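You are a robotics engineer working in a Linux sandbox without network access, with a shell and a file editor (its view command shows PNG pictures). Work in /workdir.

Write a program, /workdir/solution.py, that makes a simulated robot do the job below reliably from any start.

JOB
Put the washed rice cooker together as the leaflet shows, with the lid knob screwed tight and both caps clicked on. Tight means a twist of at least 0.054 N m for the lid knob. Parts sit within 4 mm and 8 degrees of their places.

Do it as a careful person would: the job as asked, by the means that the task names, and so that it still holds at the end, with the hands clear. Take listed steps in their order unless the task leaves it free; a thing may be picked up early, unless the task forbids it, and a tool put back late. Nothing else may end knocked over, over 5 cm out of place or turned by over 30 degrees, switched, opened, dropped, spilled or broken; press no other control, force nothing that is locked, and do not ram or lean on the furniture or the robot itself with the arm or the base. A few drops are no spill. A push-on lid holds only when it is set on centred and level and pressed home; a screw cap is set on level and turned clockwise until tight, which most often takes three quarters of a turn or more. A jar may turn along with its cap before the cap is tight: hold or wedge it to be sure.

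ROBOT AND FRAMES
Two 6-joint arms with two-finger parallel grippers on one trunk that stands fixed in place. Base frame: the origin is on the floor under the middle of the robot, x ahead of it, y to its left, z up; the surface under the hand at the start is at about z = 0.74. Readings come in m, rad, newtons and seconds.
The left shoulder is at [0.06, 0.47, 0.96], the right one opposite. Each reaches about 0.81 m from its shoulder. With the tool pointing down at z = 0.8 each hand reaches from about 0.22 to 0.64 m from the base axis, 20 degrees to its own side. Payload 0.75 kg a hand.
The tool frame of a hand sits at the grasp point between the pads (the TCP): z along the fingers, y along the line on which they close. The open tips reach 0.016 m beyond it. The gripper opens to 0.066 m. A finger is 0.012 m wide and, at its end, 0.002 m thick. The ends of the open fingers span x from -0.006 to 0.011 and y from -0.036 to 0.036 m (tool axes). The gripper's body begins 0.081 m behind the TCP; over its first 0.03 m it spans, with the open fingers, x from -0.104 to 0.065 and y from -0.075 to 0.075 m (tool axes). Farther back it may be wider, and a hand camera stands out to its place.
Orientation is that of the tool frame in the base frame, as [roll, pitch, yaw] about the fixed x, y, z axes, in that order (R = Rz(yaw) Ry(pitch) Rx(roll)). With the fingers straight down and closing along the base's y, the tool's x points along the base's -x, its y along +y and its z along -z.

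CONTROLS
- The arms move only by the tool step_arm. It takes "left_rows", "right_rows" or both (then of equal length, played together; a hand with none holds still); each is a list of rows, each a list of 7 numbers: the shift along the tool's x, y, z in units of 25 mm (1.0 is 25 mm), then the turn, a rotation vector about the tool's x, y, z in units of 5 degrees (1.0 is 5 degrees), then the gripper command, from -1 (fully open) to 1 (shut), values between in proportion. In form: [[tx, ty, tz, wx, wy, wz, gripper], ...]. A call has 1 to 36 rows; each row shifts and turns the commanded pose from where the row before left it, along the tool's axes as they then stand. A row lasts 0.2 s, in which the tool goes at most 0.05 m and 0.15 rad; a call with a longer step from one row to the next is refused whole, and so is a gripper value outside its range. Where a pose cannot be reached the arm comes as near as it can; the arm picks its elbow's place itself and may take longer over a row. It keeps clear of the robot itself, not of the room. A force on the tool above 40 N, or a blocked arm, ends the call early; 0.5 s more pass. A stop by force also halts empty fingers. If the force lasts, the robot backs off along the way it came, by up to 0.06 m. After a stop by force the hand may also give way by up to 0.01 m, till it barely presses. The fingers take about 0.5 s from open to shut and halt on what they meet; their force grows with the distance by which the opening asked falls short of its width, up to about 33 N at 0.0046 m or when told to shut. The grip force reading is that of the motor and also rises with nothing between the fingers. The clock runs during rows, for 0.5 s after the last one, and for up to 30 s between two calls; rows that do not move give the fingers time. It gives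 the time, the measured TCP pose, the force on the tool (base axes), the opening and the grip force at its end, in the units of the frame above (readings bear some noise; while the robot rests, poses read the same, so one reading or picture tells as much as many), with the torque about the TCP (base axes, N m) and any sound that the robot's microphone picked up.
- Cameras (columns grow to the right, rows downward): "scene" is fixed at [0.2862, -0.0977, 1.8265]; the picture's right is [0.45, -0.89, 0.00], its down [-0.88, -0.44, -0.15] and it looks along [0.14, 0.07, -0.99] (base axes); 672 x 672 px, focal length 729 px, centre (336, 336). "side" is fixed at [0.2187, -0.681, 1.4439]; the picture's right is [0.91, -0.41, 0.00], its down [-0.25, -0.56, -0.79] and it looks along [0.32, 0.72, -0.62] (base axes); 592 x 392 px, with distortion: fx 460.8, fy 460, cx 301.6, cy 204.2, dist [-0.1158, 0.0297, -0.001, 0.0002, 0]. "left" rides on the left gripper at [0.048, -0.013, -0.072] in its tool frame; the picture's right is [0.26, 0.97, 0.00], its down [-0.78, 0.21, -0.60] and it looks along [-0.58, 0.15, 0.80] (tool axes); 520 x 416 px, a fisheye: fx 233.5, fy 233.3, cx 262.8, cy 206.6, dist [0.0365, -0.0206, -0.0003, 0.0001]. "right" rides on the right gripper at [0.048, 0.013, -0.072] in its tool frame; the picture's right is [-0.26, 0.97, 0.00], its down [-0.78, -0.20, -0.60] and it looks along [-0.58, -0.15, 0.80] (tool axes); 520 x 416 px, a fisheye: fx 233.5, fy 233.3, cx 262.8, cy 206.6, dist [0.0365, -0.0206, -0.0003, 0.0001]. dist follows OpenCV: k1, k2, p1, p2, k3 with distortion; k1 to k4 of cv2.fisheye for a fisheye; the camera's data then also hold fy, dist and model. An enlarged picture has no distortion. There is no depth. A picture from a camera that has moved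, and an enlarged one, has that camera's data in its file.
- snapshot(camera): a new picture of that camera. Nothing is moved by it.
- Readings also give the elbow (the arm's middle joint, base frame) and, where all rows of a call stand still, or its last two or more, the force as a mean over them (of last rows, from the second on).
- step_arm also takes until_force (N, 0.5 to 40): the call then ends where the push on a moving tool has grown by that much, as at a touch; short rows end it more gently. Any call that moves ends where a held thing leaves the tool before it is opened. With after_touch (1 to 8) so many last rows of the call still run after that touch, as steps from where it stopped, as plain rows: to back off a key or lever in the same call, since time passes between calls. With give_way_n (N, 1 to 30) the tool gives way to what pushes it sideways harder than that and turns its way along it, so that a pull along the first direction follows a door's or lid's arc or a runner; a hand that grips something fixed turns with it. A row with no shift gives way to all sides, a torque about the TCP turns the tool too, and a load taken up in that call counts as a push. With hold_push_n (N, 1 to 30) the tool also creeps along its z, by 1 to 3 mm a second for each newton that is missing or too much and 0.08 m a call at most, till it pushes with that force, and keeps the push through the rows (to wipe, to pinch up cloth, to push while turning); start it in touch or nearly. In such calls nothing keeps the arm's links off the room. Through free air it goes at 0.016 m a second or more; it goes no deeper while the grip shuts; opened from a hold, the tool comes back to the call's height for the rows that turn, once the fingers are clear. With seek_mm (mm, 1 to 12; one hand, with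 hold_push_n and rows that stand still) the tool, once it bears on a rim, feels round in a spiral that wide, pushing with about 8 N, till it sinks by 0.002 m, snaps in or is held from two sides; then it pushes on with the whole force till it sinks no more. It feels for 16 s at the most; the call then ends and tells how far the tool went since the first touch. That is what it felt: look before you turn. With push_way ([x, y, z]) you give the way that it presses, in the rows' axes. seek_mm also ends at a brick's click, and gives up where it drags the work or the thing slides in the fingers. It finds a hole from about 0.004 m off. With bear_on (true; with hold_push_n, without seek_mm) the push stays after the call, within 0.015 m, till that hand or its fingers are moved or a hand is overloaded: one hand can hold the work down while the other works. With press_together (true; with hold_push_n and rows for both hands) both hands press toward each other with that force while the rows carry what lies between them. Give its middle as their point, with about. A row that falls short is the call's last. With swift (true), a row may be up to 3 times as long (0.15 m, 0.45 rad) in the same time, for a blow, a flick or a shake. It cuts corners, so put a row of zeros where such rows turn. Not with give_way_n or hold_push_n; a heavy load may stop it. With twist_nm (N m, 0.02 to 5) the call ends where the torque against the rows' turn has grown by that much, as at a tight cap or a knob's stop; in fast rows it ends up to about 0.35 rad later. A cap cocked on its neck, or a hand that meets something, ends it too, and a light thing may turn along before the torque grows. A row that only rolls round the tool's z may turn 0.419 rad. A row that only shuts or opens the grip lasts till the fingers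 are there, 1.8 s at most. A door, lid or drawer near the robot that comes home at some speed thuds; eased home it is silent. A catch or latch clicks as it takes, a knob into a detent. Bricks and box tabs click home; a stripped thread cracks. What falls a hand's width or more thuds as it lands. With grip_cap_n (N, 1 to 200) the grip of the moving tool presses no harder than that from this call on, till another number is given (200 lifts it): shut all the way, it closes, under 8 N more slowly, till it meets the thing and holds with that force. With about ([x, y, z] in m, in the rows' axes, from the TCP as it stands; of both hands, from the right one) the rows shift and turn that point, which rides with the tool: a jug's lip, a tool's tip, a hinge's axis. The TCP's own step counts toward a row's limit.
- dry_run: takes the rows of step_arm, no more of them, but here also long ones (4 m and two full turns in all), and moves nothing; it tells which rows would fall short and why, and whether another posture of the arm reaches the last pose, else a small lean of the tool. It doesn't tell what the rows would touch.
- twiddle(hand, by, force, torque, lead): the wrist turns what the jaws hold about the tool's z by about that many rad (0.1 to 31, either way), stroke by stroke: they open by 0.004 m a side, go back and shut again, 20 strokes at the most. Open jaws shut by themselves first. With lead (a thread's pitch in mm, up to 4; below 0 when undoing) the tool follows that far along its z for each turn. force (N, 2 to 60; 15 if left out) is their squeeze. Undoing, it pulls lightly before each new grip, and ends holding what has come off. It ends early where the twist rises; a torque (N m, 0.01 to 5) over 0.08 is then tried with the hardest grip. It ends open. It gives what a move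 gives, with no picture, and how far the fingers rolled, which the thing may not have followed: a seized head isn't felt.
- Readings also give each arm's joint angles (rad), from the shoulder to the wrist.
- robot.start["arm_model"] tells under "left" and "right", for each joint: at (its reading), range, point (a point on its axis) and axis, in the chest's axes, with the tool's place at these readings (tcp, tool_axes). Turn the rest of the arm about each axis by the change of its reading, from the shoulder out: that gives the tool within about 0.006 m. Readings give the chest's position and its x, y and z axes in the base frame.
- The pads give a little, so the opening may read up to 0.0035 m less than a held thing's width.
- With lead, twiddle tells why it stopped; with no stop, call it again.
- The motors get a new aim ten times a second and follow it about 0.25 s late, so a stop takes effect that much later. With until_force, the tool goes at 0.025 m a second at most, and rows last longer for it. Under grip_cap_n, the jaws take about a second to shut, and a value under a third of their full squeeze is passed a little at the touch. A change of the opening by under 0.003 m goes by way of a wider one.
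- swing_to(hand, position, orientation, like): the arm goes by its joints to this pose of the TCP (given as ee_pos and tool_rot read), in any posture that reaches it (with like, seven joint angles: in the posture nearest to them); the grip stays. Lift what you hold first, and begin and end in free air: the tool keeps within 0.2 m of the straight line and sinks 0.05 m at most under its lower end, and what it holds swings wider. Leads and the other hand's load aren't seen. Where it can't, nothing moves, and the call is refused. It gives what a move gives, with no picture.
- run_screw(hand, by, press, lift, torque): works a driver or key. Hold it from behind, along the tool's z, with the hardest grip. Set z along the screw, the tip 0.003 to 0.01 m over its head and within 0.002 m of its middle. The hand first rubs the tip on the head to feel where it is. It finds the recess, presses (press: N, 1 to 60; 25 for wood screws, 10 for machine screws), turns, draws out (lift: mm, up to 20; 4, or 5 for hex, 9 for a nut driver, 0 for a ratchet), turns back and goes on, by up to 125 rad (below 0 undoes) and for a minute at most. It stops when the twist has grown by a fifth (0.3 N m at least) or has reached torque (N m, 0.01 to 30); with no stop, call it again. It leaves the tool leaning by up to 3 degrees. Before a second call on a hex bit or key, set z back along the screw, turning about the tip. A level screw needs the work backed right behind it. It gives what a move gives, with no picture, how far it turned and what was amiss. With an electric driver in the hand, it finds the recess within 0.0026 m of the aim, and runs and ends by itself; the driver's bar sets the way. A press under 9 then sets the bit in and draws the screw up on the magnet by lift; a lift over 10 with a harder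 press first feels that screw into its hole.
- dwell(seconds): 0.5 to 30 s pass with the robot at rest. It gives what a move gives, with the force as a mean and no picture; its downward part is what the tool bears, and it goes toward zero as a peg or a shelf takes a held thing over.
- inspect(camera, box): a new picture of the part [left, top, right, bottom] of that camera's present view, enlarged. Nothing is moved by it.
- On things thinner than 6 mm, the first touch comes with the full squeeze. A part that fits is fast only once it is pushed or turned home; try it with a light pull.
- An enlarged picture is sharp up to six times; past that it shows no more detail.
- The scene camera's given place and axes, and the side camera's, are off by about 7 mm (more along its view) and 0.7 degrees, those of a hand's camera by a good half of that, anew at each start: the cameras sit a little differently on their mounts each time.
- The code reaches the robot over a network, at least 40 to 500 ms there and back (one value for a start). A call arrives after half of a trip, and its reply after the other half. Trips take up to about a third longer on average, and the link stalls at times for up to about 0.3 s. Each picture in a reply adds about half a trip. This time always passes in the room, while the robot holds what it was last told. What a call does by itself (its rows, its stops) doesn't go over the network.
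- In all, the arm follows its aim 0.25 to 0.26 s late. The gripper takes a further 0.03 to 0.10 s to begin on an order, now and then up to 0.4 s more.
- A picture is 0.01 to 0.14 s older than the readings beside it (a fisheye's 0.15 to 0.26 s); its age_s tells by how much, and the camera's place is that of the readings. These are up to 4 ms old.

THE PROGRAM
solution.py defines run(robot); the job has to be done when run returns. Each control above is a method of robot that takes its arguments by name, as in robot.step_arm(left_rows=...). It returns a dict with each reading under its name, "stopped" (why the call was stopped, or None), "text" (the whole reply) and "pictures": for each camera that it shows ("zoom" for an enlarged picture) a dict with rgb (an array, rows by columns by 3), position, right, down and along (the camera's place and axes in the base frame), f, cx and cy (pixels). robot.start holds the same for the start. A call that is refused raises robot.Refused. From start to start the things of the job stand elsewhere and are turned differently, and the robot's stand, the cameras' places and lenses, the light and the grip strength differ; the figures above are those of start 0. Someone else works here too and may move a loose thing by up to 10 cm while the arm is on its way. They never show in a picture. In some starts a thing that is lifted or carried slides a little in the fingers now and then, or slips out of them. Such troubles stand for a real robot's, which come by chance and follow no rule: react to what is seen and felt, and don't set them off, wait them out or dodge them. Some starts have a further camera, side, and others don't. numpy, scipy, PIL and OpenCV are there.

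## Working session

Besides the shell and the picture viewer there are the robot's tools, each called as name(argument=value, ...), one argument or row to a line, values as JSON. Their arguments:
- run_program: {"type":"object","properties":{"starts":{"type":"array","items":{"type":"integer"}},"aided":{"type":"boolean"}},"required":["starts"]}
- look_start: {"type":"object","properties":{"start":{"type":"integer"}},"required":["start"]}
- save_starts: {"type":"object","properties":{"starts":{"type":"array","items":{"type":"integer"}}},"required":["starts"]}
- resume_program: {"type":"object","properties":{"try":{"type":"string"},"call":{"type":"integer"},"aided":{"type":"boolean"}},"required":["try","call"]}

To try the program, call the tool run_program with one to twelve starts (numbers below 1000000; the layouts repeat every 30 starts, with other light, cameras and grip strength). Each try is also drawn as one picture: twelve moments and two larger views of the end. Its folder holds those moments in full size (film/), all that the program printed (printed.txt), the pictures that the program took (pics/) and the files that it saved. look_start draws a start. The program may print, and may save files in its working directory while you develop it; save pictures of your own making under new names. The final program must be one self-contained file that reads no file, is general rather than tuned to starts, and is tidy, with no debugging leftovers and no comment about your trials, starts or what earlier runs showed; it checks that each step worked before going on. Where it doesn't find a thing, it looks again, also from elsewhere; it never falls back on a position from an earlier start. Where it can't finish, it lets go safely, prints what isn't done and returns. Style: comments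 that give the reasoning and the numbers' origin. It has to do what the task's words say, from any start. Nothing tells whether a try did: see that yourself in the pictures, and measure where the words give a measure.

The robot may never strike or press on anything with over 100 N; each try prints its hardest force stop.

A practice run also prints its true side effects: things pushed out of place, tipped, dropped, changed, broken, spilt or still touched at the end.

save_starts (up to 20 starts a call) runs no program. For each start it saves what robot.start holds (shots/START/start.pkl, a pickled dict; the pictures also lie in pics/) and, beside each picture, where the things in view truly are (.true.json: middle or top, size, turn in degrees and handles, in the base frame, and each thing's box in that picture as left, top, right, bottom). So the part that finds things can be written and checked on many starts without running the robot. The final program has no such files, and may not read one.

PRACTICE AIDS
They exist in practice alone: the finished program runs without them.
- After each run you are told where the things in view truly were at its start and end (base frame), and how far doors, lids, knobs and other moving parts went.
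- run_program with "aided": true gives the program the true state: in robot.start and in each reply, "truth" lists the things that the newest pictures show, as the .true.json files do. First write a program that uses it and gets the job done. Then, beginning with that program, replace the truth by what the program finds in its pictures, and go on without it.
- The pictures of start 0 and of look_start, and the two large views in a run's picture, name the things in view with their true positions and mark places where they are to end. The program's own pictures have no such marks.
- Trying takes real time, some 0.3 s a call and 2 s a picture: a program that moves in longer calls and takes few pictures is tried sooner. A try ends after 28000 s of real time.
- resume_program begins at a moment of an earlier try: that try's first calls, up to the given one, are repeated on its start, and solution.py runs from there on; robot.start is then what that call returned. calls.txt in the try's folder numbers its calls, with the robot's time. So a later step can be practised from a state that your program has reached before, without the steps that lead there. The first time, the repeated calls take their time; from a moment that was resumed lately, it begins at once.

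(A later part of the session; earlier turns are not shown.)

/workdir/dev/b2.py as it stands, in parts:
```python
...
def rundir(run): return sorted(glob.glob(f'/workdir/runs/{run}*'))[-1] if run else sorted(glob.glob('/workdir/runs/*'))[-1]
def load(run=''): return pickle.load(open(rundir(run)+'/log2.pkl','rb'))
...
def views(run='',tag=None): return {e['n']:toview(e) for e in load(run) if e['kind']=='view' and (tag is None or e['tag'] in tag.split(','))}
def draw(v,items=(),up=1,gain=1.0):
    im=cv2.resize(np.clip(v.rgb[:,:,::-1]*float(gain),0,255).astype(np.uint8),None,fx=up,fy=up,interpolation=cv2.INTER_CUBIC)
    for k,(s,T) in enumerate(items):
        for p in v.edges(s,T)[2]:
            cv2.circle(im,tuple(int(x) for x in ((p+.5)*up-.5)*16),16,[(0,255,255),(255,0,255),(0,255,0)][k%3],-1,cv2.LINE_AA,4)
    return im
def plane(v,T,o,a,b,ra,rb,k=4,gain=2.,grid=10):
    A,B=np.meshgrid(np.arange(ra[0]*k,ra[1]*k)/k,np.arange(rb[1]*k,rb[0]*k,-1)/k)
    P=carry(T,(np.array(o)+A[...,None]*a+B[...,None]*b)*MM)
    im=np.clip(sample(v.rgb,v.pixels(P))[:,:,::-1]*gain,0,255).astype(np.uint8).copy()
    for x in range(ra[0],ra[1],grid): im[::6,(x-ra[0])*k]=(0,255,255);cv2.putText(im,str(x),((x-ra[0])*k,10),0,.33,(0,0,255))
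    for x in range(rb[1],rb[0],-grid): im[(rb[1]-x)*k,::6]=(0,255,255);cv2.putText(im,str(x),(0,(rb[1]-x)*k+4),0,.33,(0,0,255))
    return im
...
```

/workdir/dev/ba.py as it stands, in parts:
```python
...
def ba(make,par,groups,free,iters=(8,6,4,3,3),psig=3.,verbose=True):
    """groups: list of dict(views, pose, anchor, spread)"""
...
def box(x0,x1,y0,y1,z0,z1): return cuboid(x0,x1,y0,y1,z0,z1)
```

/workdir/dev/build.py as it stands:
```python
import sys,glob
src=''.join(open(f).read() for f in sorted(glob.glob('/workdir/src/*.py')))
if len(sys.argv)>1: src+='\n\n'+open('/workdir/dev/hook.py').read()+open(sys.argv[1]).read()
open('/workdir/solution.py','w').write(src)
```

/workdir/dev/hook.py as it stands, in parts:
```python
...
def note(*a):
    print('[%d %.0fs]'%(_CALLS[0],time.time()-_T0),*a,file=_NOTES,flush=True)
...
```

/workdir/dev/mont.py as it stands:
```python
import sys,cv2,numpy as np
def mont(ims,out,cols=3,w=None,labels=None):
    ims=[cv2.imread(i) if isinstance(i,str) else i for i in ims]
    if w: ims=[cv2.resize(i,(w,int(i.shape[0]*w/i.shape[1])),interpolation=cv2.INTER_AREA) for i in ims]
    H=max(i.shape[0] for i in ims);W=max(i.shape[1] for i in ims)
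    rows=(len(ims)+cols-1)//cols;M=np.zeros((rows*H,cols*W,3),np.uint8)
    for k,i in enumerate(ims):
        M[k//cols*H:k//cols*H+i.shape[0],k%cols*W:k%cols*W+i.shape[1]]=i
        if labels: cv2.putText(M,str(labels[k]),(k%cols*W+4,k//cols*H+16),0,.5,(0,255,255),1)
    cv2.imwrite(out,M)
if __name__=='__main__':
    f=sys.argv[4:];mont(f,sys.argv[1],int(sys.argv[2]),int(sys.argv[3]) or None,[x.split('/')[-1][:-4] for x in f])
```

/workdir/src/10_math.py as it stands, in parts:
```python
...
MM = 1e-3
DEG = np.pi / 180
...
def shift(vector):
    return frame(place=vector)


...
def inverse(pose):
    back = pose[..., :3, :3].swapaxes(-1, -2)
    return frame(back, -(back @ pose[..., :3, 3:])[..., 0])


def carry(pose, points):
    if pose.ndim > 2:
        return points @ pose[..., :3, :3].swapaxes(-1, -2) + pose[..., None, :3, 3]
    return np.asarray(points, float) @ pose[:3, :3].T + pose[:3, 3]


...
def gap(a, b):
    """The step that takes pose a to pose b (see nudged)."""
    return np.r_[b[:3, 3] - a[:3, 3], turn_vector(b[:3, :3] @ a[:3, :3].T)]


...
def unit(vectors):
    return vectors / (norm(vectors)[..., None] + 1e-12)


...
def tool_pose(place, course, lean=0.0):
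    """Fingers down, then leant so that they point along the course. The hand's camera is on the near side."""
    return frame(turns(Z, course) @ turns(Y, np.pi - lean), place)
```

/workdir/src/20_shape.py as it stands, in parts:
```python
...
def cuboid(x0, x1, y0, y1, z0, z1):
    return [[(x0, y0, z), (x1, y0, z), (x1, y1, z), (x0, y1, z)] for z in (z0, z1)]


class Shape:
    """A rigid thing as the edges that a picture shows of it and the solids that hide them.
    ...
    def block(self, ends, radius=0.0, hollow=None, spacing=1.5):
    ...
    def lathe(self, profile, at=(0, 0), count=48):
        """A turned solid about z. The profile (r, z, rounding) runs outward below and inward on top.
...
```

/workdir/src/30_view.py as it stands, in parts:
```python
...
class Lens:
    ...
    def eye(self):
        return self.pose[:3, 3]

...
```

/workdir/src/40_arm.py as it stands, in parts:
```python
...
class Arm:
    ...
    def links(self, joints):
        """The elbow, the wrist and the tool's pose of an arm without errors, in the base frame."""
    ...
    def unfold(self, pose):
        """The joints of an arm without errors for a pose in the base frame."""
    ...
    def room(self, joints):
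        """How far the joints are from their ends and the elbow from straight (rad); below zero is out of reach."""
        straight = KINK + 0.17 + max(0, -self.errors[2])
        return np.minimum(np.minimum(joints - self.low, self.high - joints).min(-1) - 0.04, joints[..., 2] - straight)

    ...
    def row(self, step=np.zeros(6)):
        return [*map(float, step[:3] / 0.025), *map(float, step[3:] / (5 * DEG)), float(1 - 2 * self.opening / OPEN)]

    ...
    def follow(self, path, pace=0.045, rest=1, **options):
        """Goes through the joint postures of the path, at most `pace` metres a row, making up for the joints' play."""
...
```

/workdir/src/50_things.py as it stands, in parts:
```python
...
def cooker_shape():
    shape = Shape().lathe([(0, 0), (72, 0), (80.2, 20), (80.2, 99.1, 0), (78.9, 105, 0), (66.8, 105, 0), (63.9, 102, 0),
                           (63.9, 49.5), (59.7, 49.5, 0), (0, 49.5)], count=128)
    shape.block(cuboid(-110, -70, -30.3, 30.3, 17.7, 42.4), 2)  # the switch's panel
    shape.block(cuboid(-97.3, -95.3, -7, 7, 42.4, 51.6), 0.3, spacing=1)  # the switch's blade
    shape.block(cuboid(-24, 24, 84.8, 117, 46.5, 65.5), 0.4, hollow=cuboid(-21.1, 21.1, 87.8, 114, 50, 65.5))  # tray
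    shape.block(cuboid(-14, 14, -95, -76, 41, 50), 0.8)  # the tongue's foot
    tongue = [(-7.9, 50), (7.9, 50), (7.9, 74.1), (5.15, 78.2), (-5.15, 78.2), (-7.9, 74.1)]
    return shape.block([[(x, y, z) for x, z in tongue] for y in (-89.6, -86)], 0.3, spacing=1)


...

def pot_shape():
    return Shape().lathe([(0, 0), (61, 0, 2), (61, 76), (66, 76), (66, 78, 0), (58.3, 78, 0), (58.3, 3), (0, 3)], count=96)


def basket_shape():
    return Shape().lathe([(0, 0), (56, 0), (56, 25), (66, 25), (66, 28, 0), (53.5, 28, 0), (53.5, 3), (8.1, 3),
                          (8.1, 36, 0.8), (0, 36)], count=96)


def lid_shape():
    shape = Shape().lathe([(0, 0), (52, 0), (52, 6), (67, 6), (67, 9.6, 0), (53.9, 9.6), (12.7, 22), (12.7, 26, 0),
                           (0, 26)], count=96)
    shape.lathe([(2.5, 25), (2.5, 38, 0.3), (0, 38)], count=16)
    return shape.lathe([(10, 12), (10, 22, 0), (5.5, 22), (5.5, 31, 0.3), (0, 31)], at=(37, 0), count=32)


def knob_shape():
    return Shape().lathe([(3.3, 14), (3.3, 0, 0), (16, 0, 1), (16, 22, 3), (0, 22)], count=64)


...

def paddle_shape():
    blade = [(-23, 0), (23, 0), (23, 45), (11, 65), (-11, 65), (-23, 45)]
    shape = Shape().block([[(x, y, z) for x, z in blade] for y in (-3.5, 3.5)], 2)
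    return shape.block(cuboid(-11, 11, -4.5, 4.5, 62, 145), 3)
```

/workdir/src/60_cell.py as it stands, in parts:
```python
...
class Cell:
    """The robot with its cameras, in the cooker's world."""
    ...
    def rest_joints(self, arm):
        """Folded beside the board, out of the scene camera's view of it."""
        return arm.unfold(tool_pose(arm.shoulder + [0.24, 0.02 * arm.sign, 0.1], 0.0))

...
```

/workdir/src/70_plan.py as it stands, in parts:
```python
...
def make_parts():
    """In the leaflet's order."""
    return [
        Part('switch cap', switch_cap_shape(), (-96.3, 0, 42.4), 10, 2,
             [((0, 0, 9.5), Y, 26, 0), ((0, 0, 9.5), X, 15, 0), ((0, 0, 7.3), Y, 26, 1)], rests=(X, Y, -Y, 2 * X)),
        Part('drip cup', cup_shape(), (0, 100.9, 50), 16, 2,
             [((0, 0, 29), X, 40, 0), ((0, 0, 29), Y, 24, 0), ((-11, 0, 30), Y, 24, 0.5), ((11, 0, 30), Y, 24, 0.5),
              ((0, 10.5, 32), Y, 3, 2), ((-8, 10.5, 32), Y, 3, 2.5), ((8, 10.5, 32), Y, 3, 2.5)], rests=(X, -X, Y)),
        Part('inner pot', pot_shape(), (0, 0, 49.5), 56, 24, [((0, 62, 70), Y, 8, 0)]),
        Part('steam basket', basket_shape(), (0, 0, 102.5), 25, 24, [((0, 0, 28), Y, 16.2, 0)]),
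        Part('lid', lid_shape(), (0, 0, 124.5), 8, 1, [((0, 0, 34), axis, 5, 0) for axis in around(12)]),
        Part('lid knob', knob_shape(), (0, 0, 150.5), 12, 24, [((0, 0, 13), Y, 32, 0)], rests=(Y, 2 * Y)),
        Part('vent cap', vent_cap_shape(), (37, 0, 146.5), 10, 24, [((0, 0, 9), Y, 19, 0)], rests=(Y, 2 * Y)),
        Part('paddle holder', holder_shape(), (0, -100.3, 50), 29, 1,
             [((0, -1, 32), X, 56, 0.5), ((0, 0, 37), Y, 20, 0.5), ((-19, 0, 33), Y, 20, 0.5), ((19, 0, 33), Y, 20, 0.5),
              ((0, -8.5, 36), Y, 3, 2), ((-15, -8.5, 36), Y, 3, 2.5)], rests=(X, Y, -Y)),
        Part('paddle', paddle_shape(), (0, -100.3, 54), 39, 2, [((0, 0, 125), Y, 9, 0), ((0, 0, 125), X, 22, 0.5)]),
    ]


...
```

```bash
cd /workdir; cat $(ls -d runs/*|tail -1)/notes.txt
```

```text
[4 6s] cooker 0.5243922727972536 [499.3  61.  750.8   6.9  12.   -8.8]
[9 10s] left fingers 0.7495981416994383 [-0.1 -1.7 -9.2 -5.   0.5  0. ] 82
[11 13s] left look [ 0.7  0.1  1.7  0.   0.8 -0. ] (np.float64(0.49), array([ 14.2, -12.8,   3.9, -46.6,  31.5,  57. ]))
[14 17s] left look [ 0.3  0.8  0.6  0.6  1.7 -1. ] (np.float64(0.51), array([-2.2,  0.3, -1.6,  8.7,  6.1, -1.1]))
[17 21s] left look [ 1.2  0.7  0.9 -0.7  1.5 -2. ] (np.float64(0.47), array([-1.6, -1.3,  0.3, -3. ,  2.8,  2.9]))
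[20 26s] left look [ 1.   0.6  0.9 -0.4  1.5  2.3] (np.float64(0.47), array([ 0.8,  1. ,  0.5,  0.5, -0.3,  0.6]))
[23 30s] left look [ 0.3  0.2  1.8  1.   0.9 -2. ] (np.float64(0.5), array([ 0.3, -0.3, -0.1, -0.5, -1.8,  2.2]))
[23 30s] [ 17.7   3.7   5.8 -36.7  -4.5 -32.   -0.8  -0.1  -0.2 -11.7   9.    2.5   1.9  -3.9  -0.6   1.2  -0.8   0.2   1.7   2.7   1.6]
[23 30s] [[ 0.1  0.3 -0.  -1.2  0.7 -0.6]
 [ 0.1  0.   0.2  0.9  0.7 -1. ]
 [ 0.  -0.1  0.  -0.5  0.8 -0.4]
 [ 0.1  0.1  0.1  0.3 -0.4 -0.2]
 [-0.1 -0.2 -0.2 -0.5 -0.6  1.2]]
[29 36s] right fingers 0.7337217005391797 [-3.2  1.2 -3.2 -3.2 -3.3  1.3] 41
[31 39s] right look [ 0.9  0.6  1.1  0.   0.9 -0. ] (np.float64(0.37), array([  30.6,  -11.6,   -3.5,  -79. , -102.2,  -52.4]))
[34 43s] right look [ 1.3  0.9  0.7 -0.8  1.5  1.2] (np.float64(0.47), array([ -4.5,  -2.6,  -7.3, -36.7,  29.2, 110.3]))
[37 46s] right look [ 1.2  0.3  1.7 -0.9  0.7  1.1] (np.float64(0.47), array([  9.7,  -2.4,   4. ,  -8.4, -23.6,   3.9]))
[40 52s] right look [ 0.9  0.3  1.6  0.   0.6 -2.7] (np.float64(0.48), array([  9.5,  -5.1,   1.9,   5.8, -28. ,   8. ]))
[43 56s] right look [ 0.5  0.5  1.5  0.9  0.9 -1.8] (np.float64(0.47), array([  0.9,  -1.8,  -0.5,  -5.9, -10.3,   2.6]))
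[43 56s] [-39.4  -3.9  -2.3 123.5   9.7   5.8  -2.1   3.1  -2.6 -17.9   0.4   1.9   3.6   1.4  -2.9   1.1   1.    2.1   3.3   1.3   0.3]
[43 56s] [[  -9.8    5.    -0.1   -2.3   -2.6 -119.6]
 [  -0.5    0.     0.5   -0.8   -0.     1. ]
 [  -0.3   -1.2    0.3    0.4   -0.8    0.7]
 [   0.6   -0.5    0.     0.6    0.8    3. ]
 [  -0.3   -0.2    0.5   -3.1   -2.7    1. ]]
[44 58s] SAVED cal.pkl after call 44
[45 64s]    >> None left hand out of reach, approached as far as the arm can: row 18 (row 18: the arm would meet the robot's body; short by 0.012 m and 0.035 rad)
[47 66s] blade [-100.     0.     2.6]
[51 74s] blade [55.3 55.3 62.3]
[55 82s] blade [-26.1 -45.2  85.3]
[58 86s] cooker [-100.     0.    -1.7]
[61 95s] cooker [25.6 95.4 15.7]
[64 99s] basket [25.9 96.6  2.6]
[68 110s] basket [-25.4 -94.7  19.9]
[72 121s] basket [31.8  0.  94.8]
[75 128s] pot [ -0.  100.   -1.7]
[79 139s] pot [ -0.  -82.9  56. ]
[80 142s]    >> None left hand out of reach, approached as far as the arm can: row 18 (row 18: the arm would meet the robot's body; short by 0.015 m and 0.0 rad)
[82 144s] vent [-98.    0.   19.9]
[86 153s] vent [ 53.4 -14.3  83.4]
[89 156s] vent [24.1 89.9 36.6]
[93 162s] lid [-25.9 -96.6   2.6]
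[96 167s] lid [-58.6  58.6  56. ]
[99 171s] lid [  8.2 -30.7  94.8]
[102 175s] lid [-91.3 -24.5  32.6]
[103 177s]    >> None right hand out of reach, approached as far as the arm can: row 18 (row 18: the arm would meet the robot's body; short by 0.045 m and 0.035 rad)
[105 179s] knob [-95.4  25.6  15.7]
[109 186s] knob [91.3 24.5 32.6]
[113 193s] knob [ -9.5 -35.4  93.1]
[114 196s]    >> None right hand out of reach, approached as far as the arm can: row 24 (row 24: the arm would meet the robot's body; short by 0.019 m and 0.0 rad)
[116 197s] paddle [-69.4  69.4 -19. ]
[120 205s] paddle [ 69.3 -69.3  19.9]
[123 209s] paddle [-35.4  -9.5  93.1]
[127 216s] paddle [41.4 71.8 56. ]
[130 220s] end
```

```bash
cd /workdir; cat > dev/show.py <<'E'
exec(open('/workdir/dev/b2.py').read())
# show.py RUN tags width cols [all] [gain]
V=views(sys.argv[1],sys.argv[2]);mode=sys.argv[5] if len(sys.argv)>5 else 'zoom'
L=[(n,v) for n,v in V.items() if mode=='all' or (mode=='zoom')!=v.fisheye]
mont([draw(v,gain=float(sys.argv[6]) if len(sys.argv)>6 else 1.2) for n,v in L],'/workdir/v/a.png',int(sys.argv[4]),int(sys.argv[3]),[f"{n} {v.e['cam']} {v.e['tag']}" for n,v in L])
E
python3 dev/show.py 011 blade,lid,basket,knob,paddle,pot 390 4
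```

```text
(no output)
```

View /workdir/v/a.png

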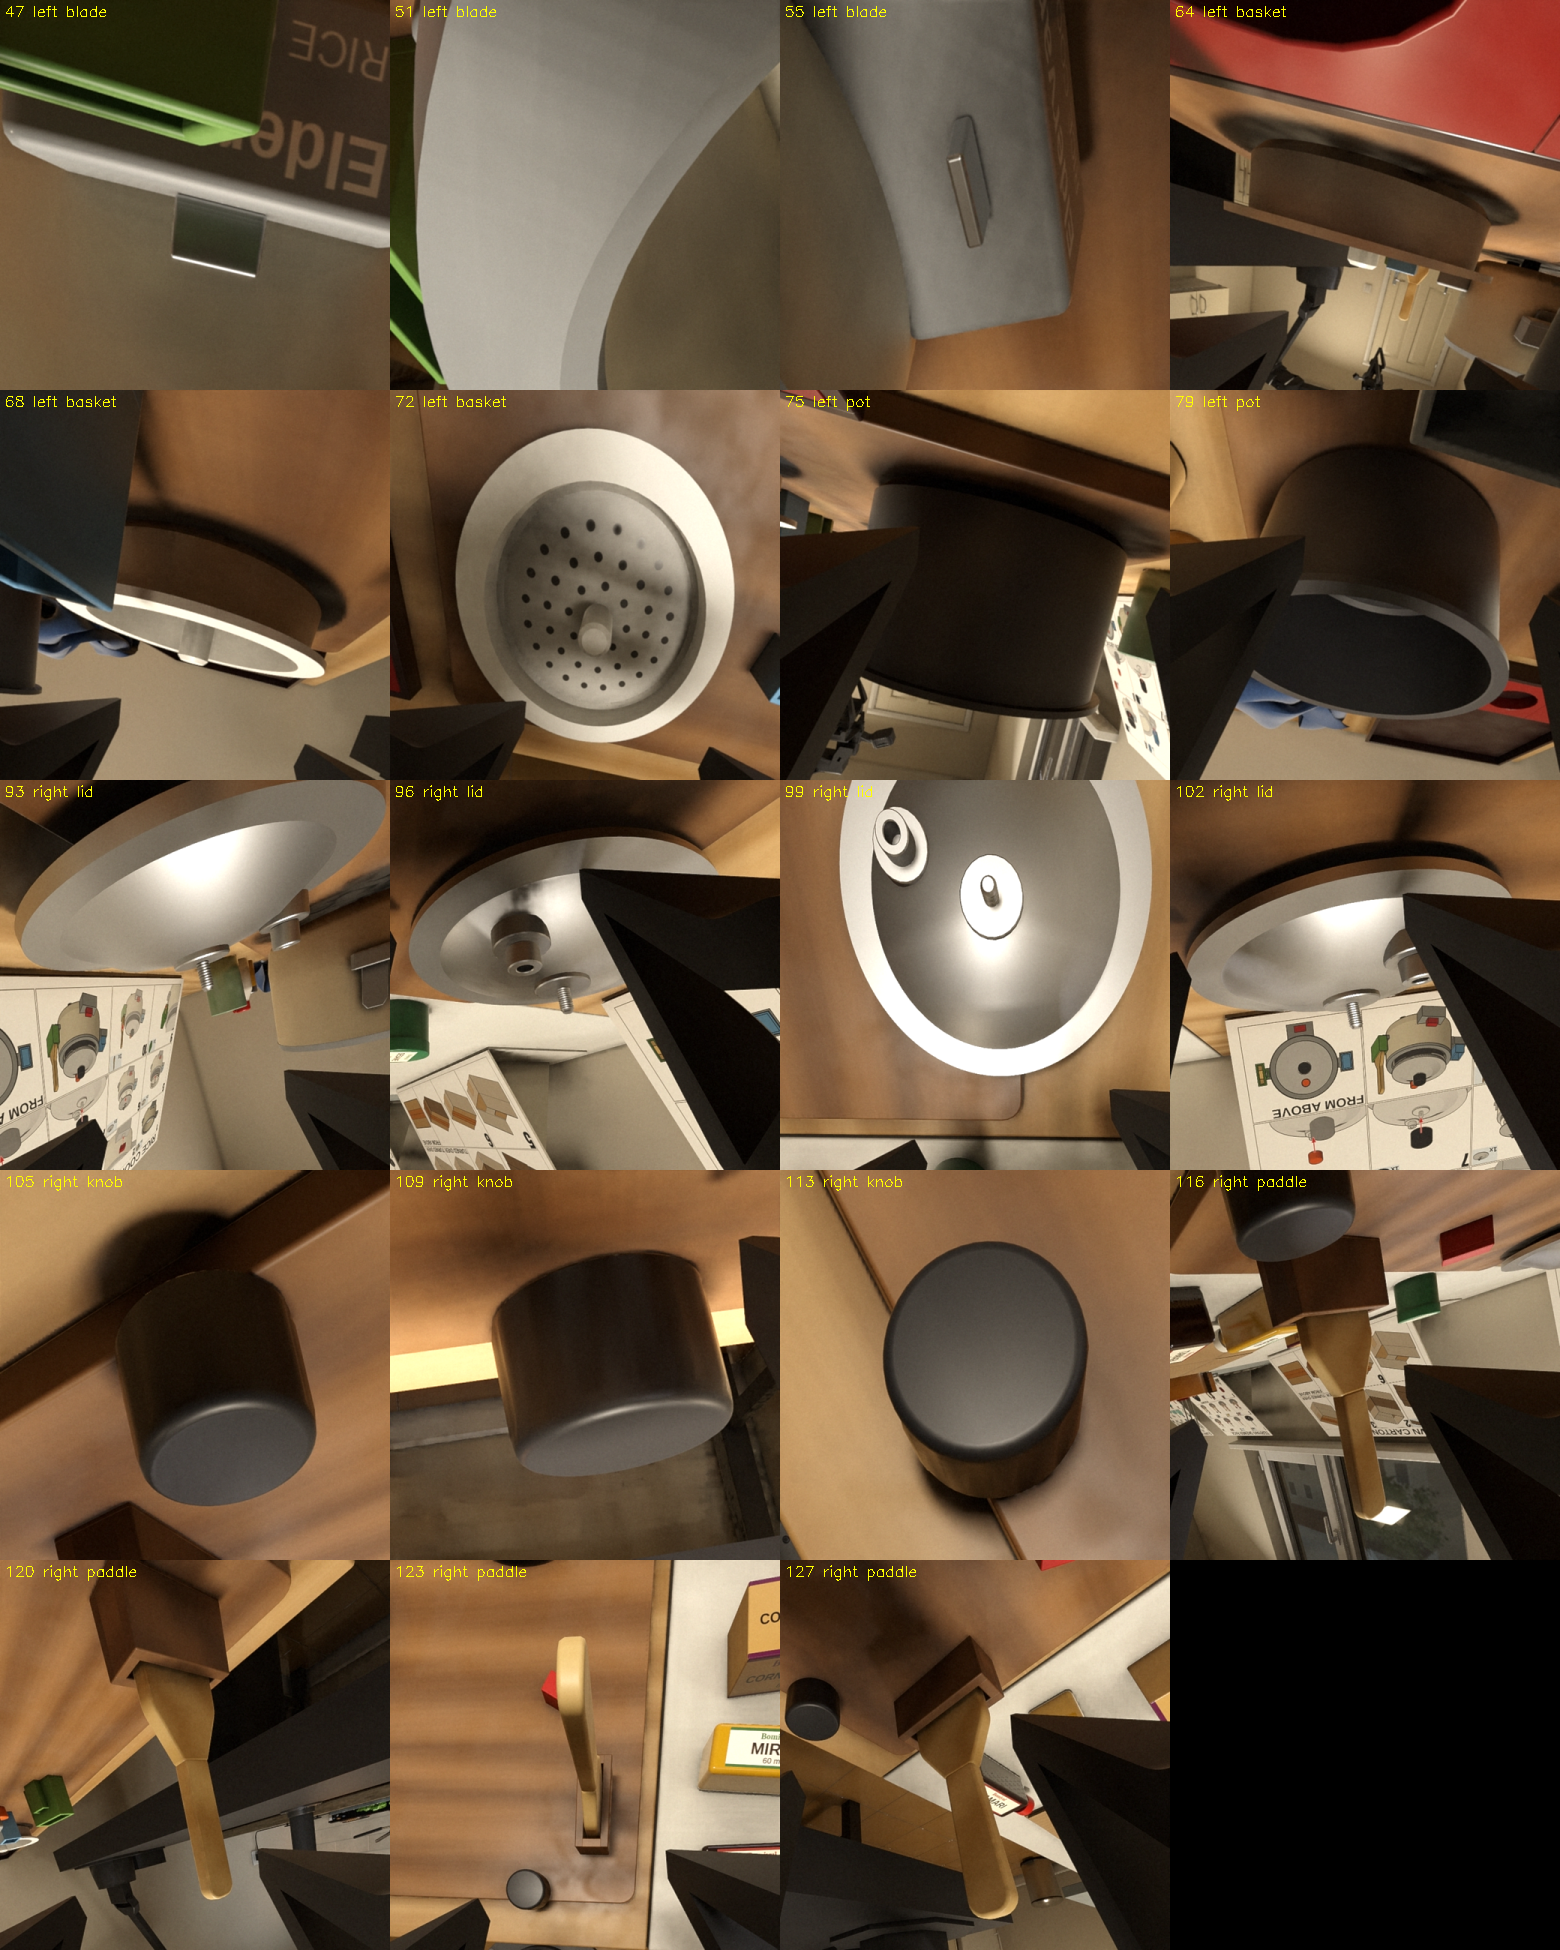

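```bash
cd /workdir; sed -i "1s/.*/exec(open('\/workdir\/dev\/b2.py').read())/" dev/ba.py; cat > t2.py <<'E'
exec(open('dev/ba.py').read())
from types import SimpleNamespace as NS
V=views('011');P=pickle.load(open(rundir('011')+'/poses.pkl','rb'))
def side(n,T,ra,rb,k,o=(0,0,0),gain=1.3):
    v=V[n];e=carry(inverse(T),v.eye)-np.array(o)*MM;a=unit(np.cross(Z,e));return plane(v,T,o,a,Z,ra,rb,k,gain,grid=5 if k>7 else 10)
ims=[side(93,P['lid'],(-30,50),(0,50),8),side(102,P['lid'],(-70,10),(-5,45),8),side(64,P['steam basket'],(-70,10),(-5,45),8,gain=2),side(75,P['inner pot'],(0,80),(45,95),8,gain=3)]
mont(ims,'v/a.png',2)
ims=[plane(V[n],P['paddle'],(0,0,0),X,Z,(-40,40),(-5,155),4,1.5) for n in (116,120,127)]+[side(109,P['lid knob'],(-20,20),(-5,30),8,gain=2)]
mont(ims,'v/b.png',4)
a,b=cv2.imread('v/a.png'),cv2.imread('v/b.png');cv2.imwrite('v/a.png',np.vstack([a,b]))
E
python3 t2.py
```

```text
(no output)
```

View /workdir/v/a.png

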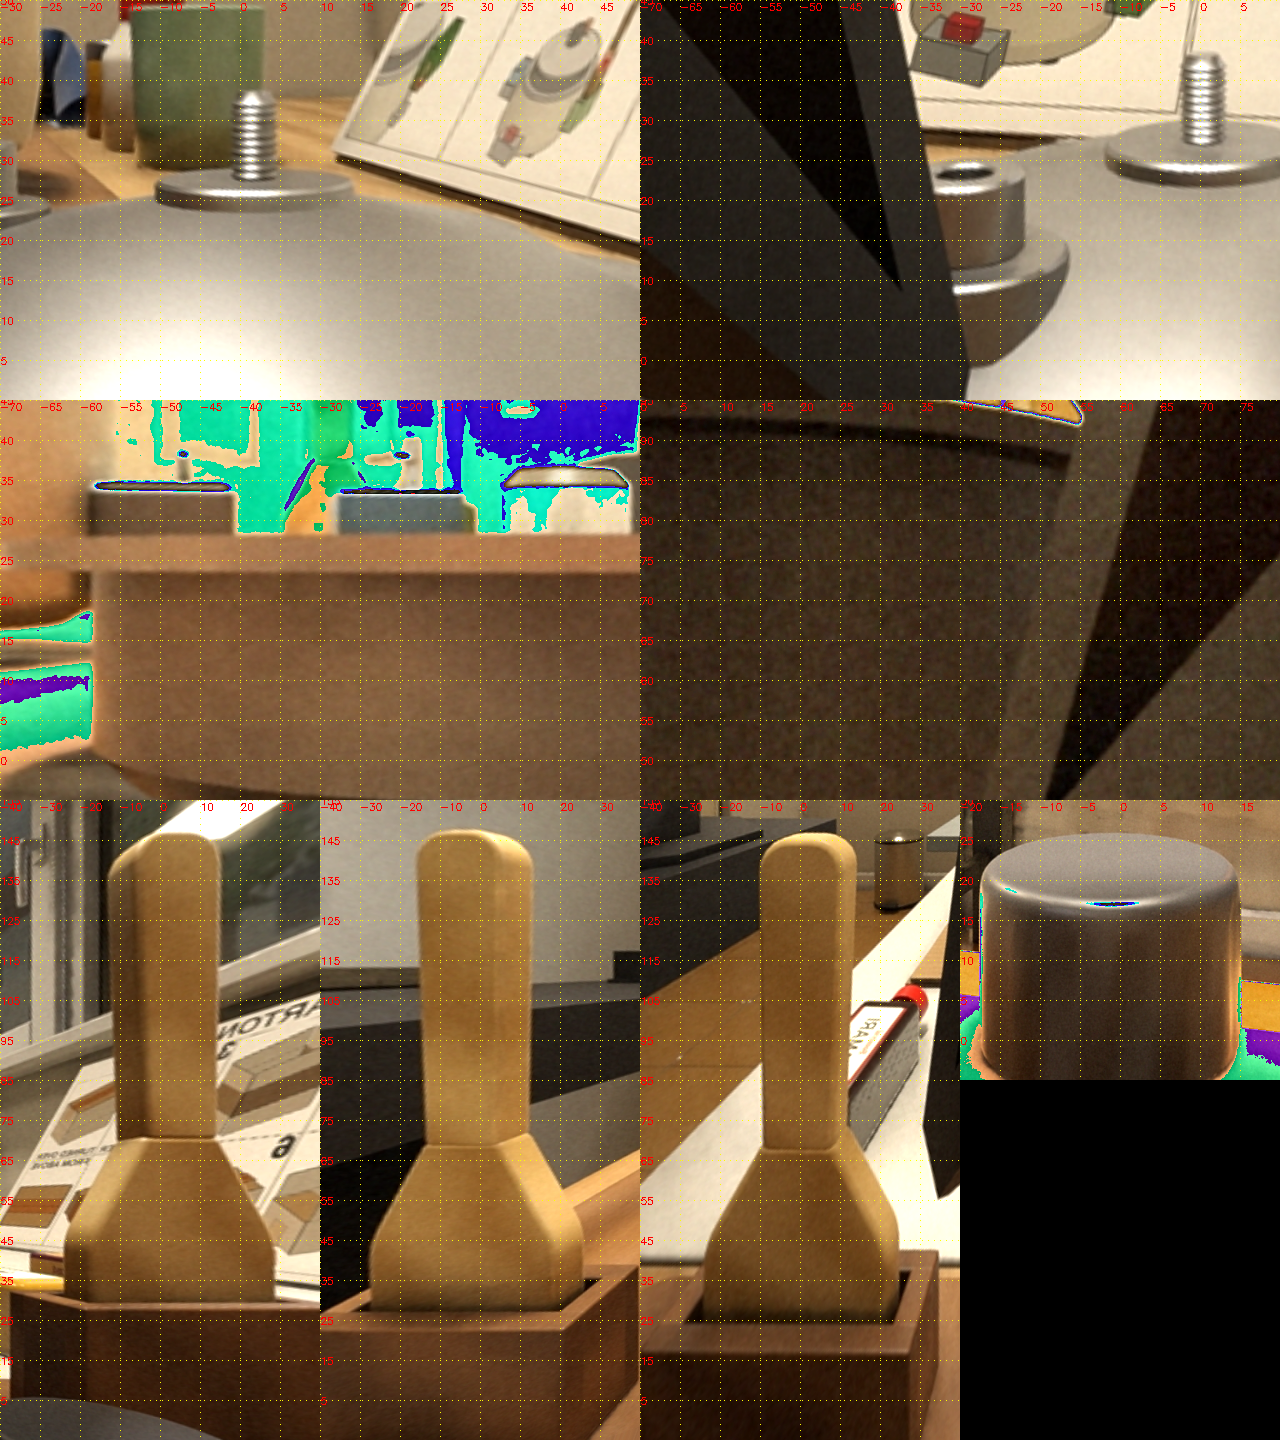

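```bash
cd /workdir; sed -i 's/\[:,:,::-1\]\*gain,0,255/[:,:,::-1]*float(gain),0,255/' dev/b2.py; cat > t2.py <<'E'
exec(open('dev/ba.py').read())
from types import SimpleNamespace as NS
V=views('011');P=pickle.load(open(rundir('011')+'/poses.pkl','rb'))
def pot(p):
    p=NS(**p);return Shape().lathe([(0,0),(p.r,0,1),(p.r,p.z),(66,p.z,0),(66,78,0),(p.ri,78,0),(p.ri,3),(0,3)],count=144)
def basket(p):
    p=NS(**p);return Shape().lathe([(0,0),(p.r,0,0),(p.r,p.z0),(66,p.z0,0),(66,p.z,0),(p.ri,p.z,0),(p.ri,p.zf,0),(p.rp,p.zf),(p.rp,36,1.5),(0,36)],count=144)
def lid(p):
    p=NS(**p);s=Shape().lathe([(0,0),(51,0),(51,p.z0),(67,p.z0,0),(67,p.z,0),(p.ri,p.z,0),(32,20),(p.rb,p.zb0),(p.rb,p.zb,0.5),(0,p.zb)],count=144)
    s.lathe([(p.rs,p.zb-1),(p.rs,38,0.8),(0,38)],count=16)
    s.lathe([(p.rv,14),(p.rv,p.zv,0.5),(p.rn,p.zv),(p.rn,p.zn,0.3),(p.rh,p.zn,0),(p.rh,p.zn-5)],at=(p.xv,0),count=32)
    return s
def knob(p):
    p=NS(**p);return Shape().lathe([(3,10),(3,0,0),(p.R,0,p.r0),(p.R,22,p.r1),(0,22)],count=64)
def paddle(p):
    p=NS(**p);s=Shape()
    s.block([[(x,d,z) for x,z in [(-p.w,0),(p.w,0),(p.w,p.z1),(p.h,p.z2),(-p.h,p.z2),(-p.w,p.z1)]] for d in (-4.5,4.5)],1.5)
    s.block([[(x,d,z) for x,z in [(-p.h,p.z2),(p.h,p.z2),(p.H,141),(p.H-4,145),(4-p.H,145),(-p.H,141)]] for d in (-4.5,4.5)],1.5)
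    return s
def stand(p):
    p=NS(**p);return Shape().block(box(-p.a,p.a,-p.b,p.b,0,p.h),.4,hollow=box(-p.c,p.c,-p.d,p.d,2,p.h))
def blade(p):
    p=NS(**p);s=Shape().block(box(-110,-70,-p.py,p.py,17.7,p.pz),2)
    return s.block(box(-p.bx-p.bt,-p.bx+p.bt,-p.bw,p.bw,p.pz,p.bz),0.3,spacing=.7)
J={'pot':(pot,dict(r=61,z=75,ri=58.5),P['inner pot'],(75,79,74,78)),
'basket':(basket,dict(r=55.5,z0=24,z=28,ri=53,zf=3,rp=8),P['steam basket'],(64,68,72)),
'lid':(lid,dict(z0=5.5,z=9.6,ri=54,rb=12,zb0=24.5,zb=27,rs=2.6,rv=11,zv=25,rn=6,zn=33,rh=3,xv=37),P['lid'],(93,96,99,102)),
'knob':(knob,dict(R=16,r0=1,r1=2.5),P['lid knob'],(105,109,113)),
'paddle':(paddle,dict(w=23,z1=44,z2=70,h=9,H=10),P['paddle'],(116,120,123,127)),
'stand':(stand,dict(a=30,b=11,h=30,c=25,d=6.5),shift([-.16,-.276,0]),(116,120,123,127)),
'blade':(blade,dict(py=30.2,pz=42,bx=96.2,bt=1,bw=7,bz=52),np.eye(4),(47,55)),
}
out=[];np.set_printoptions(precision=2)
for n in sys.argv[1:]:
    make,par,T,ids=J[n];vs=[V[i] for i in ids];sp=np.array([.002,.002,.0005,.004,.004,.03]) if n!='blade' else np.array([.0005]*3+[.002]*3)
    if n=='paddle': sp[3:5]=.03
    G=[dict(views=vs,pose=T,anchor=T,spread=sp)]
    print(n,end=' ');par=ba(make,par,G,list(par),(14,14,10,8,6,4,3,3),psig=2);print('   ',gap(T,G[0]['pose'])*1e3)
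    out+=[draw(v,[(make(par),G[0]['pose'])],gain=1.3) for v in vs[:4 if n=='lid' else 2]]
mont(out,'v/a.png',4,390)
E
python3 t2.py lid basket pot paddle stand knob blade
```

```text
lid score 0.3595995349447968 z0=6.31(0.23) z=10.33(0.22) ri=53.81(0.06) rb=12.19(0.06) zb0=24.50(2.00) zb=26.99(0.23) rs=2.57(0.11) rv=10.10(0.14) zv=22.95(0.26) rn=5.62(0.08) zn=32.01(0.24) rh=3.06(0.09) xv=37.60(0.10)
    [-0.16 -0.4   0.03 -7.68  8.16 12.66]
basket score 0.4694222200675911 r=56.23(0.15) z0=23.05(0.11) z=26.14(0.10) ri=53.38(0.06) zf=6.39(0.28) rp=7.89(0.16)
    [-0.71 -0.26  0.95 -0.29  1.16  0.  ]
pot score 0.428754295799838 r=59.59(0.14) z=75.21(0.11) ri=58.09(0.13)
    [ 0.31 -1.36 -0.12 -4.79  4.26 -0.04]
paddle score 0.2712948101215881 w=22.47(0.14) z1=44.56(0.45) z2=69.94(0.20) h=8.33(0.14) H=10.40(0.15)
    [ 0.87  0.32  0.32 13.13  2.65  9.85]
stand score 0.30966930619737837 a=30.42(0.09) b=11.33(0.09) h=31.70(0.17) c=24.22(0.36) d=5.12(0.13)
    [ 0.8   0.14  0.33 -5.85 -2.12  1.49]
knob score 0.24901777055006055 R=16.13(0.04) r0=0.05(0.16) r1=3.91(0.24)
    [ 0.38  0.67  0.52 -0.43  0.77 -0.  ]
blade score 0.3500622474591141 py=31.30(0.13) pz=41.05(0.14) bx=96.60(0.07) bt=1.11(0.04) bw=7.53(0.11) bz=51.80(0.14)
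    [ 0.03 -0.06  0.59 -0.46  0.98 -0.25]
```

View /workdir/v/a.png

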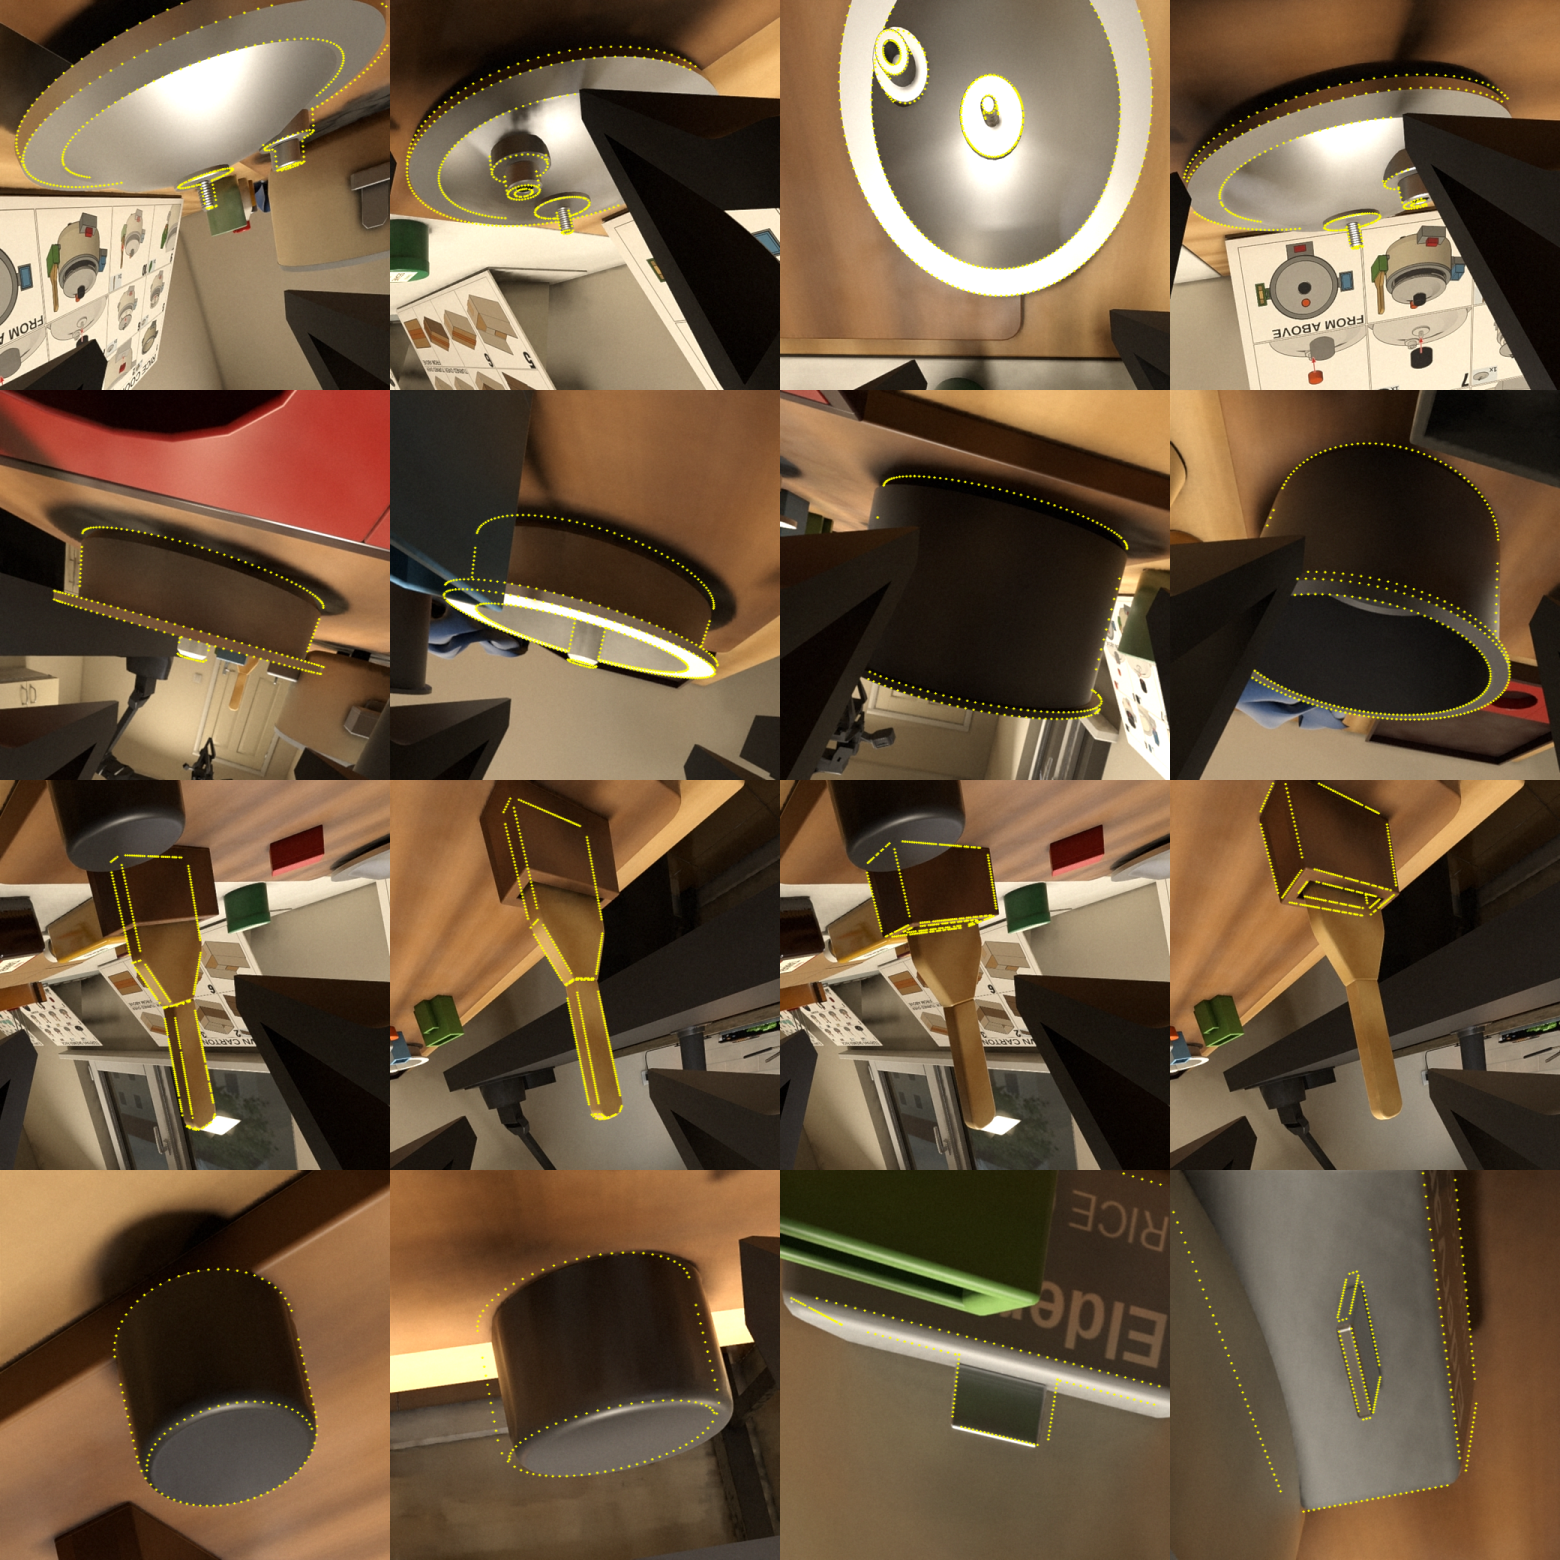

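```bash
cd /workdir; python3 - <<'E'
s=open('/workdir/src/50_things.py').read()
i=s.index('def pot_shape');j=s.index('def knob_shape')
s=s[:i]+'''def pot_shape():
    return Shape().lathe([(0, 0), (60.3, 0, 1), (60.3, 75), (66, 75, 0), (66, 78, 0), (58.2, 78, 0), (58.2, 3), (0, 3)],
                         count=96)


def basket_shape():
    return Shape().lathe([(0, 0), (56.1, 0, 0), (56.1, 23.7), (66, 23.7, 0), (66, 27, 0), (53.4, 27, 0), (53.4, 4), (8, 4),
                          (8, 36, 1.5), (0, 36)], count=96)


def lid_shape():
    shape = Shape().lathe([(0, 0), (51.5, 0), (51.5, 6), (67, 6, 0), (67, 10, 0), (53.9, 10, 0), (32, 20), (12.2, 24.5),
                           (12.2, 27, 0.5), (0, 27)], count=96)
    shape.lathe([(2.55, 26), (2.55, 38, 0.8), (0, 38)], count=16)  # the stud
    return shape.lathe([(10, 14), (10, 23, 0.5), (5.6, 23), (5.6, 32, 0.3), (3, 32, 0), (3, 27)], at=(37.5, 0), count=32)


'''+s[j:]
i=s.index('def paddle_shape')
s=s[:i]+'''def paddle_shape():
    blade = [(-23, 0), (23, 0), (23, 44), (8.5, 70), (-8.5, 70), (-23, 44)]
    handle = [(-8.5, 70), (8.5, 70), (10.3, 141), (6.3, 145), (-6.3, 145), (-10.3, 141)]
    shape = Shape()
    for outline in (blade, handle):
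        shape.block([[(x, y, z) for x, z in outline] for y in (-4.5, 4.5)], 1.5)
    return shape


def stand_shape():
    return Shape().block(cuboid(-30.3, 30.3, -11.3, 11.3, 0, 32), 0.4, cuboid(-24.5, 24.5, -5.8, 5.8, 2, 32))
'''
s=s.replace("cuboid(-97.3, -95.3, -7, 7, 42.4, 51.6)","cuboid(-97.5, -95.3, -7.2, 7.2, 42.2, 52)").replace("17.7, 42.4","17.7, 42.2").replace("(16, 0, 1), (16, 22, 3)","(16, 0, 0.5), (16, 22, 3.3)")
open('/workdir/src/50_things.py','w').write(s)
s=open('/workdir/src/70_plan.py').read()
s=s.replace("(-96.3, 0, 42.4)","(-96.4, 0, 42.2)").replace("(0, 0, 49.5), 56","(0, 0, 50), 56").replace("(0, 0, 102.5), 25","(0, 0, 104.3), 24").replace("(0, 0, 124.5), 8","(0, 0, 125.3), 6").replace("(0, 0, 150.5), 12","(0, 0, 152.3), 11").replace("(37, 0, 146.5), 10","(37.5, 0, 148.3), 9").replace("((0, 0, 125), X, 22, 0.5)","((0, 0, 125), X, 20, 0.5)").replace("((0, 0, 34), axis","((0, 0, 35), axis")
open('/workdir/src/70_plan.py','w').write(s)
E
cat > exp/e3.py <<'E'
def experiment(robot):
    c=Cell(robot);a=c.arms[0]
    for b in c.arms: b.follow([c.rest_joints(b)])
    def test(T):
        q=a.unfold(T)
        if a.room(q)<0: return '?'
        ps=a.links(np.linspace(a.joints,a.unfold(shift([.1,0,.1])@T),6))[2];ps=[*ps,T]
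        r=robot.r.dry_run(left_rows=[a.row(gap(np.eye(4),inverse(p)@n)) for p,n in zip(ps,ps[1:])])
        k=[v for k,v in r.items() if 'short' in k]
        if not hasattr(test,'s') and k: test.s=1;note(r['text'])
        return 'B' if 'body' in r['text'] else 'x' if k else '.'
    for y,z,co,le in ((0,.76,0,0),(.2,.76,0,0),(0,.76,180,0),(0,.76,90,0),(0,.76,0,30),(.2,.76,0,30),(0,.76,0,45),(0,.86,0,45),(0,.95,0,45),(0,.86,0,0),(0,.95,0,0),(0,1.05,0,0),(0,.8,0,80),(0,.9,0,80)):
        xs=np.arange(.14,.42,.02)
        note(y,z,co,le,''.join(test(tool_pose([x,y,z],co*DEG,le*DEG)) for x in xs))
E
python3 dev/build.py exp/e3.py
```

```text
(no output)
```

run_program(
  starts=[0],
)

```text
start 0: the program ran to its end; ended at 36 s after 192 calls; force stops 0; side effects: none; picture: runs/012_start0/film.png
truly, at the start (base frame, m): inner pot middle [0.536, 0.279, 0.789], turned -90.0 degrees; steam basket middle [0.369, 0.279, 0.768], turned -90.0 degrees; cooker lid middle [0.623, -0.178, 0.768], turned 93.0 degrees; drip cup middle [0.352, 0.161, 0.769], turned 36.0 degrees; paddle holder middle [0.337, -0.057, 0.771], turned 12.0 degrees; rice paddle middle [0.356, -0.222, 0.824], turned -90.0 degrees; lid knob middle [0.262, 0.022, 0.755], turned 96.0 degrees; vent cap middle [0.406, -0.237, 0.757], turned -154.0 degrees; switch cap middle [0.265, 0.226, 0.748], turned -109.0 degrees; rice cooker middle [0.501, 0.065, 0.802], turned -90.0 degrees; walnut board middle [0.451, 0.054, 0.761], turned -90.0 degrees; tamari flask middle [0.316, -0.355, 0.756], turned -87.0 degrees; mirin flask middle [0.391, -0.355, 0.756], turned -94.0 degrees; starch packet middle [0.471, -0.353, 0.758], turned -85.0 degrees; sesame tin middle [0.556, -0.31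, 0.759], turned -82.0 degrees
truly, at the end (base frame, m): inner pot middle [0.536, 0.279, 0.789], turned -90.0 degrees; steam basket middle [0.369, 0.279, 0.768], turned -90.0 degrees; cooker lid middle [0.623, -0.178, 0.768], turned 93.0 degrees; drip cup middle [0.352, 0.161, 0.769], turned 36.0 degrees; paddle holder middle [0.337, -0.057, 0.771], turned 12.0 degrees; rice paddle middle [0.356, -0.222, 0.824], turned -90.0 degrees; lid knob middle [0.262, 0.022, 0.755], turned 96.0 degrees; vent cap middle [0.406, -0.237, 0.757], turned -154.0 degrees; switch cap middle [0.265, 0.226, 0.748], turned -109.0 degrees; tamari flask middle [0.316, -0.355, 0.756], turned -87.0 degrees; brown carton left bottom flap middle [0.336, -0.525, 0.748], turned to 0.0 degrees (shut 90.0, open 0.0); mirin flask middle [0.391, -0.355, 0.756], turned -94.0 degrees; dinner tray middle [0.394, 0.534, 0.749], turned -90.0 degrees; brown carton front bottom flap middle [0.332, -0.555, 0.742], turned to 0.0 degrees (shut 90.0, open 0.0); brown carton left wall middle [0.416, -0.525, 0.748], turned to 2.0 degrees (shut 90.0, open 0.0); brown carton middle [0.416, -0.555, 0.742], turned -90.0 degrees
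truly, parts that move: brown carton left bottom flap turns from 90 (shut) to 0 (open) degrees: 0 at the start, 0 to 0 on the way, 0 at the end; brown carton front bottom flap turns from 90 (shut) to 0 (open) degrees: 0 at the start, 0 to 0 on the way, 0 at the end; brown carton left wall turns from 90 (shut) to 0 (open) degrees: 2 at the start, 2 to 2 on the way, 2 at the end
```

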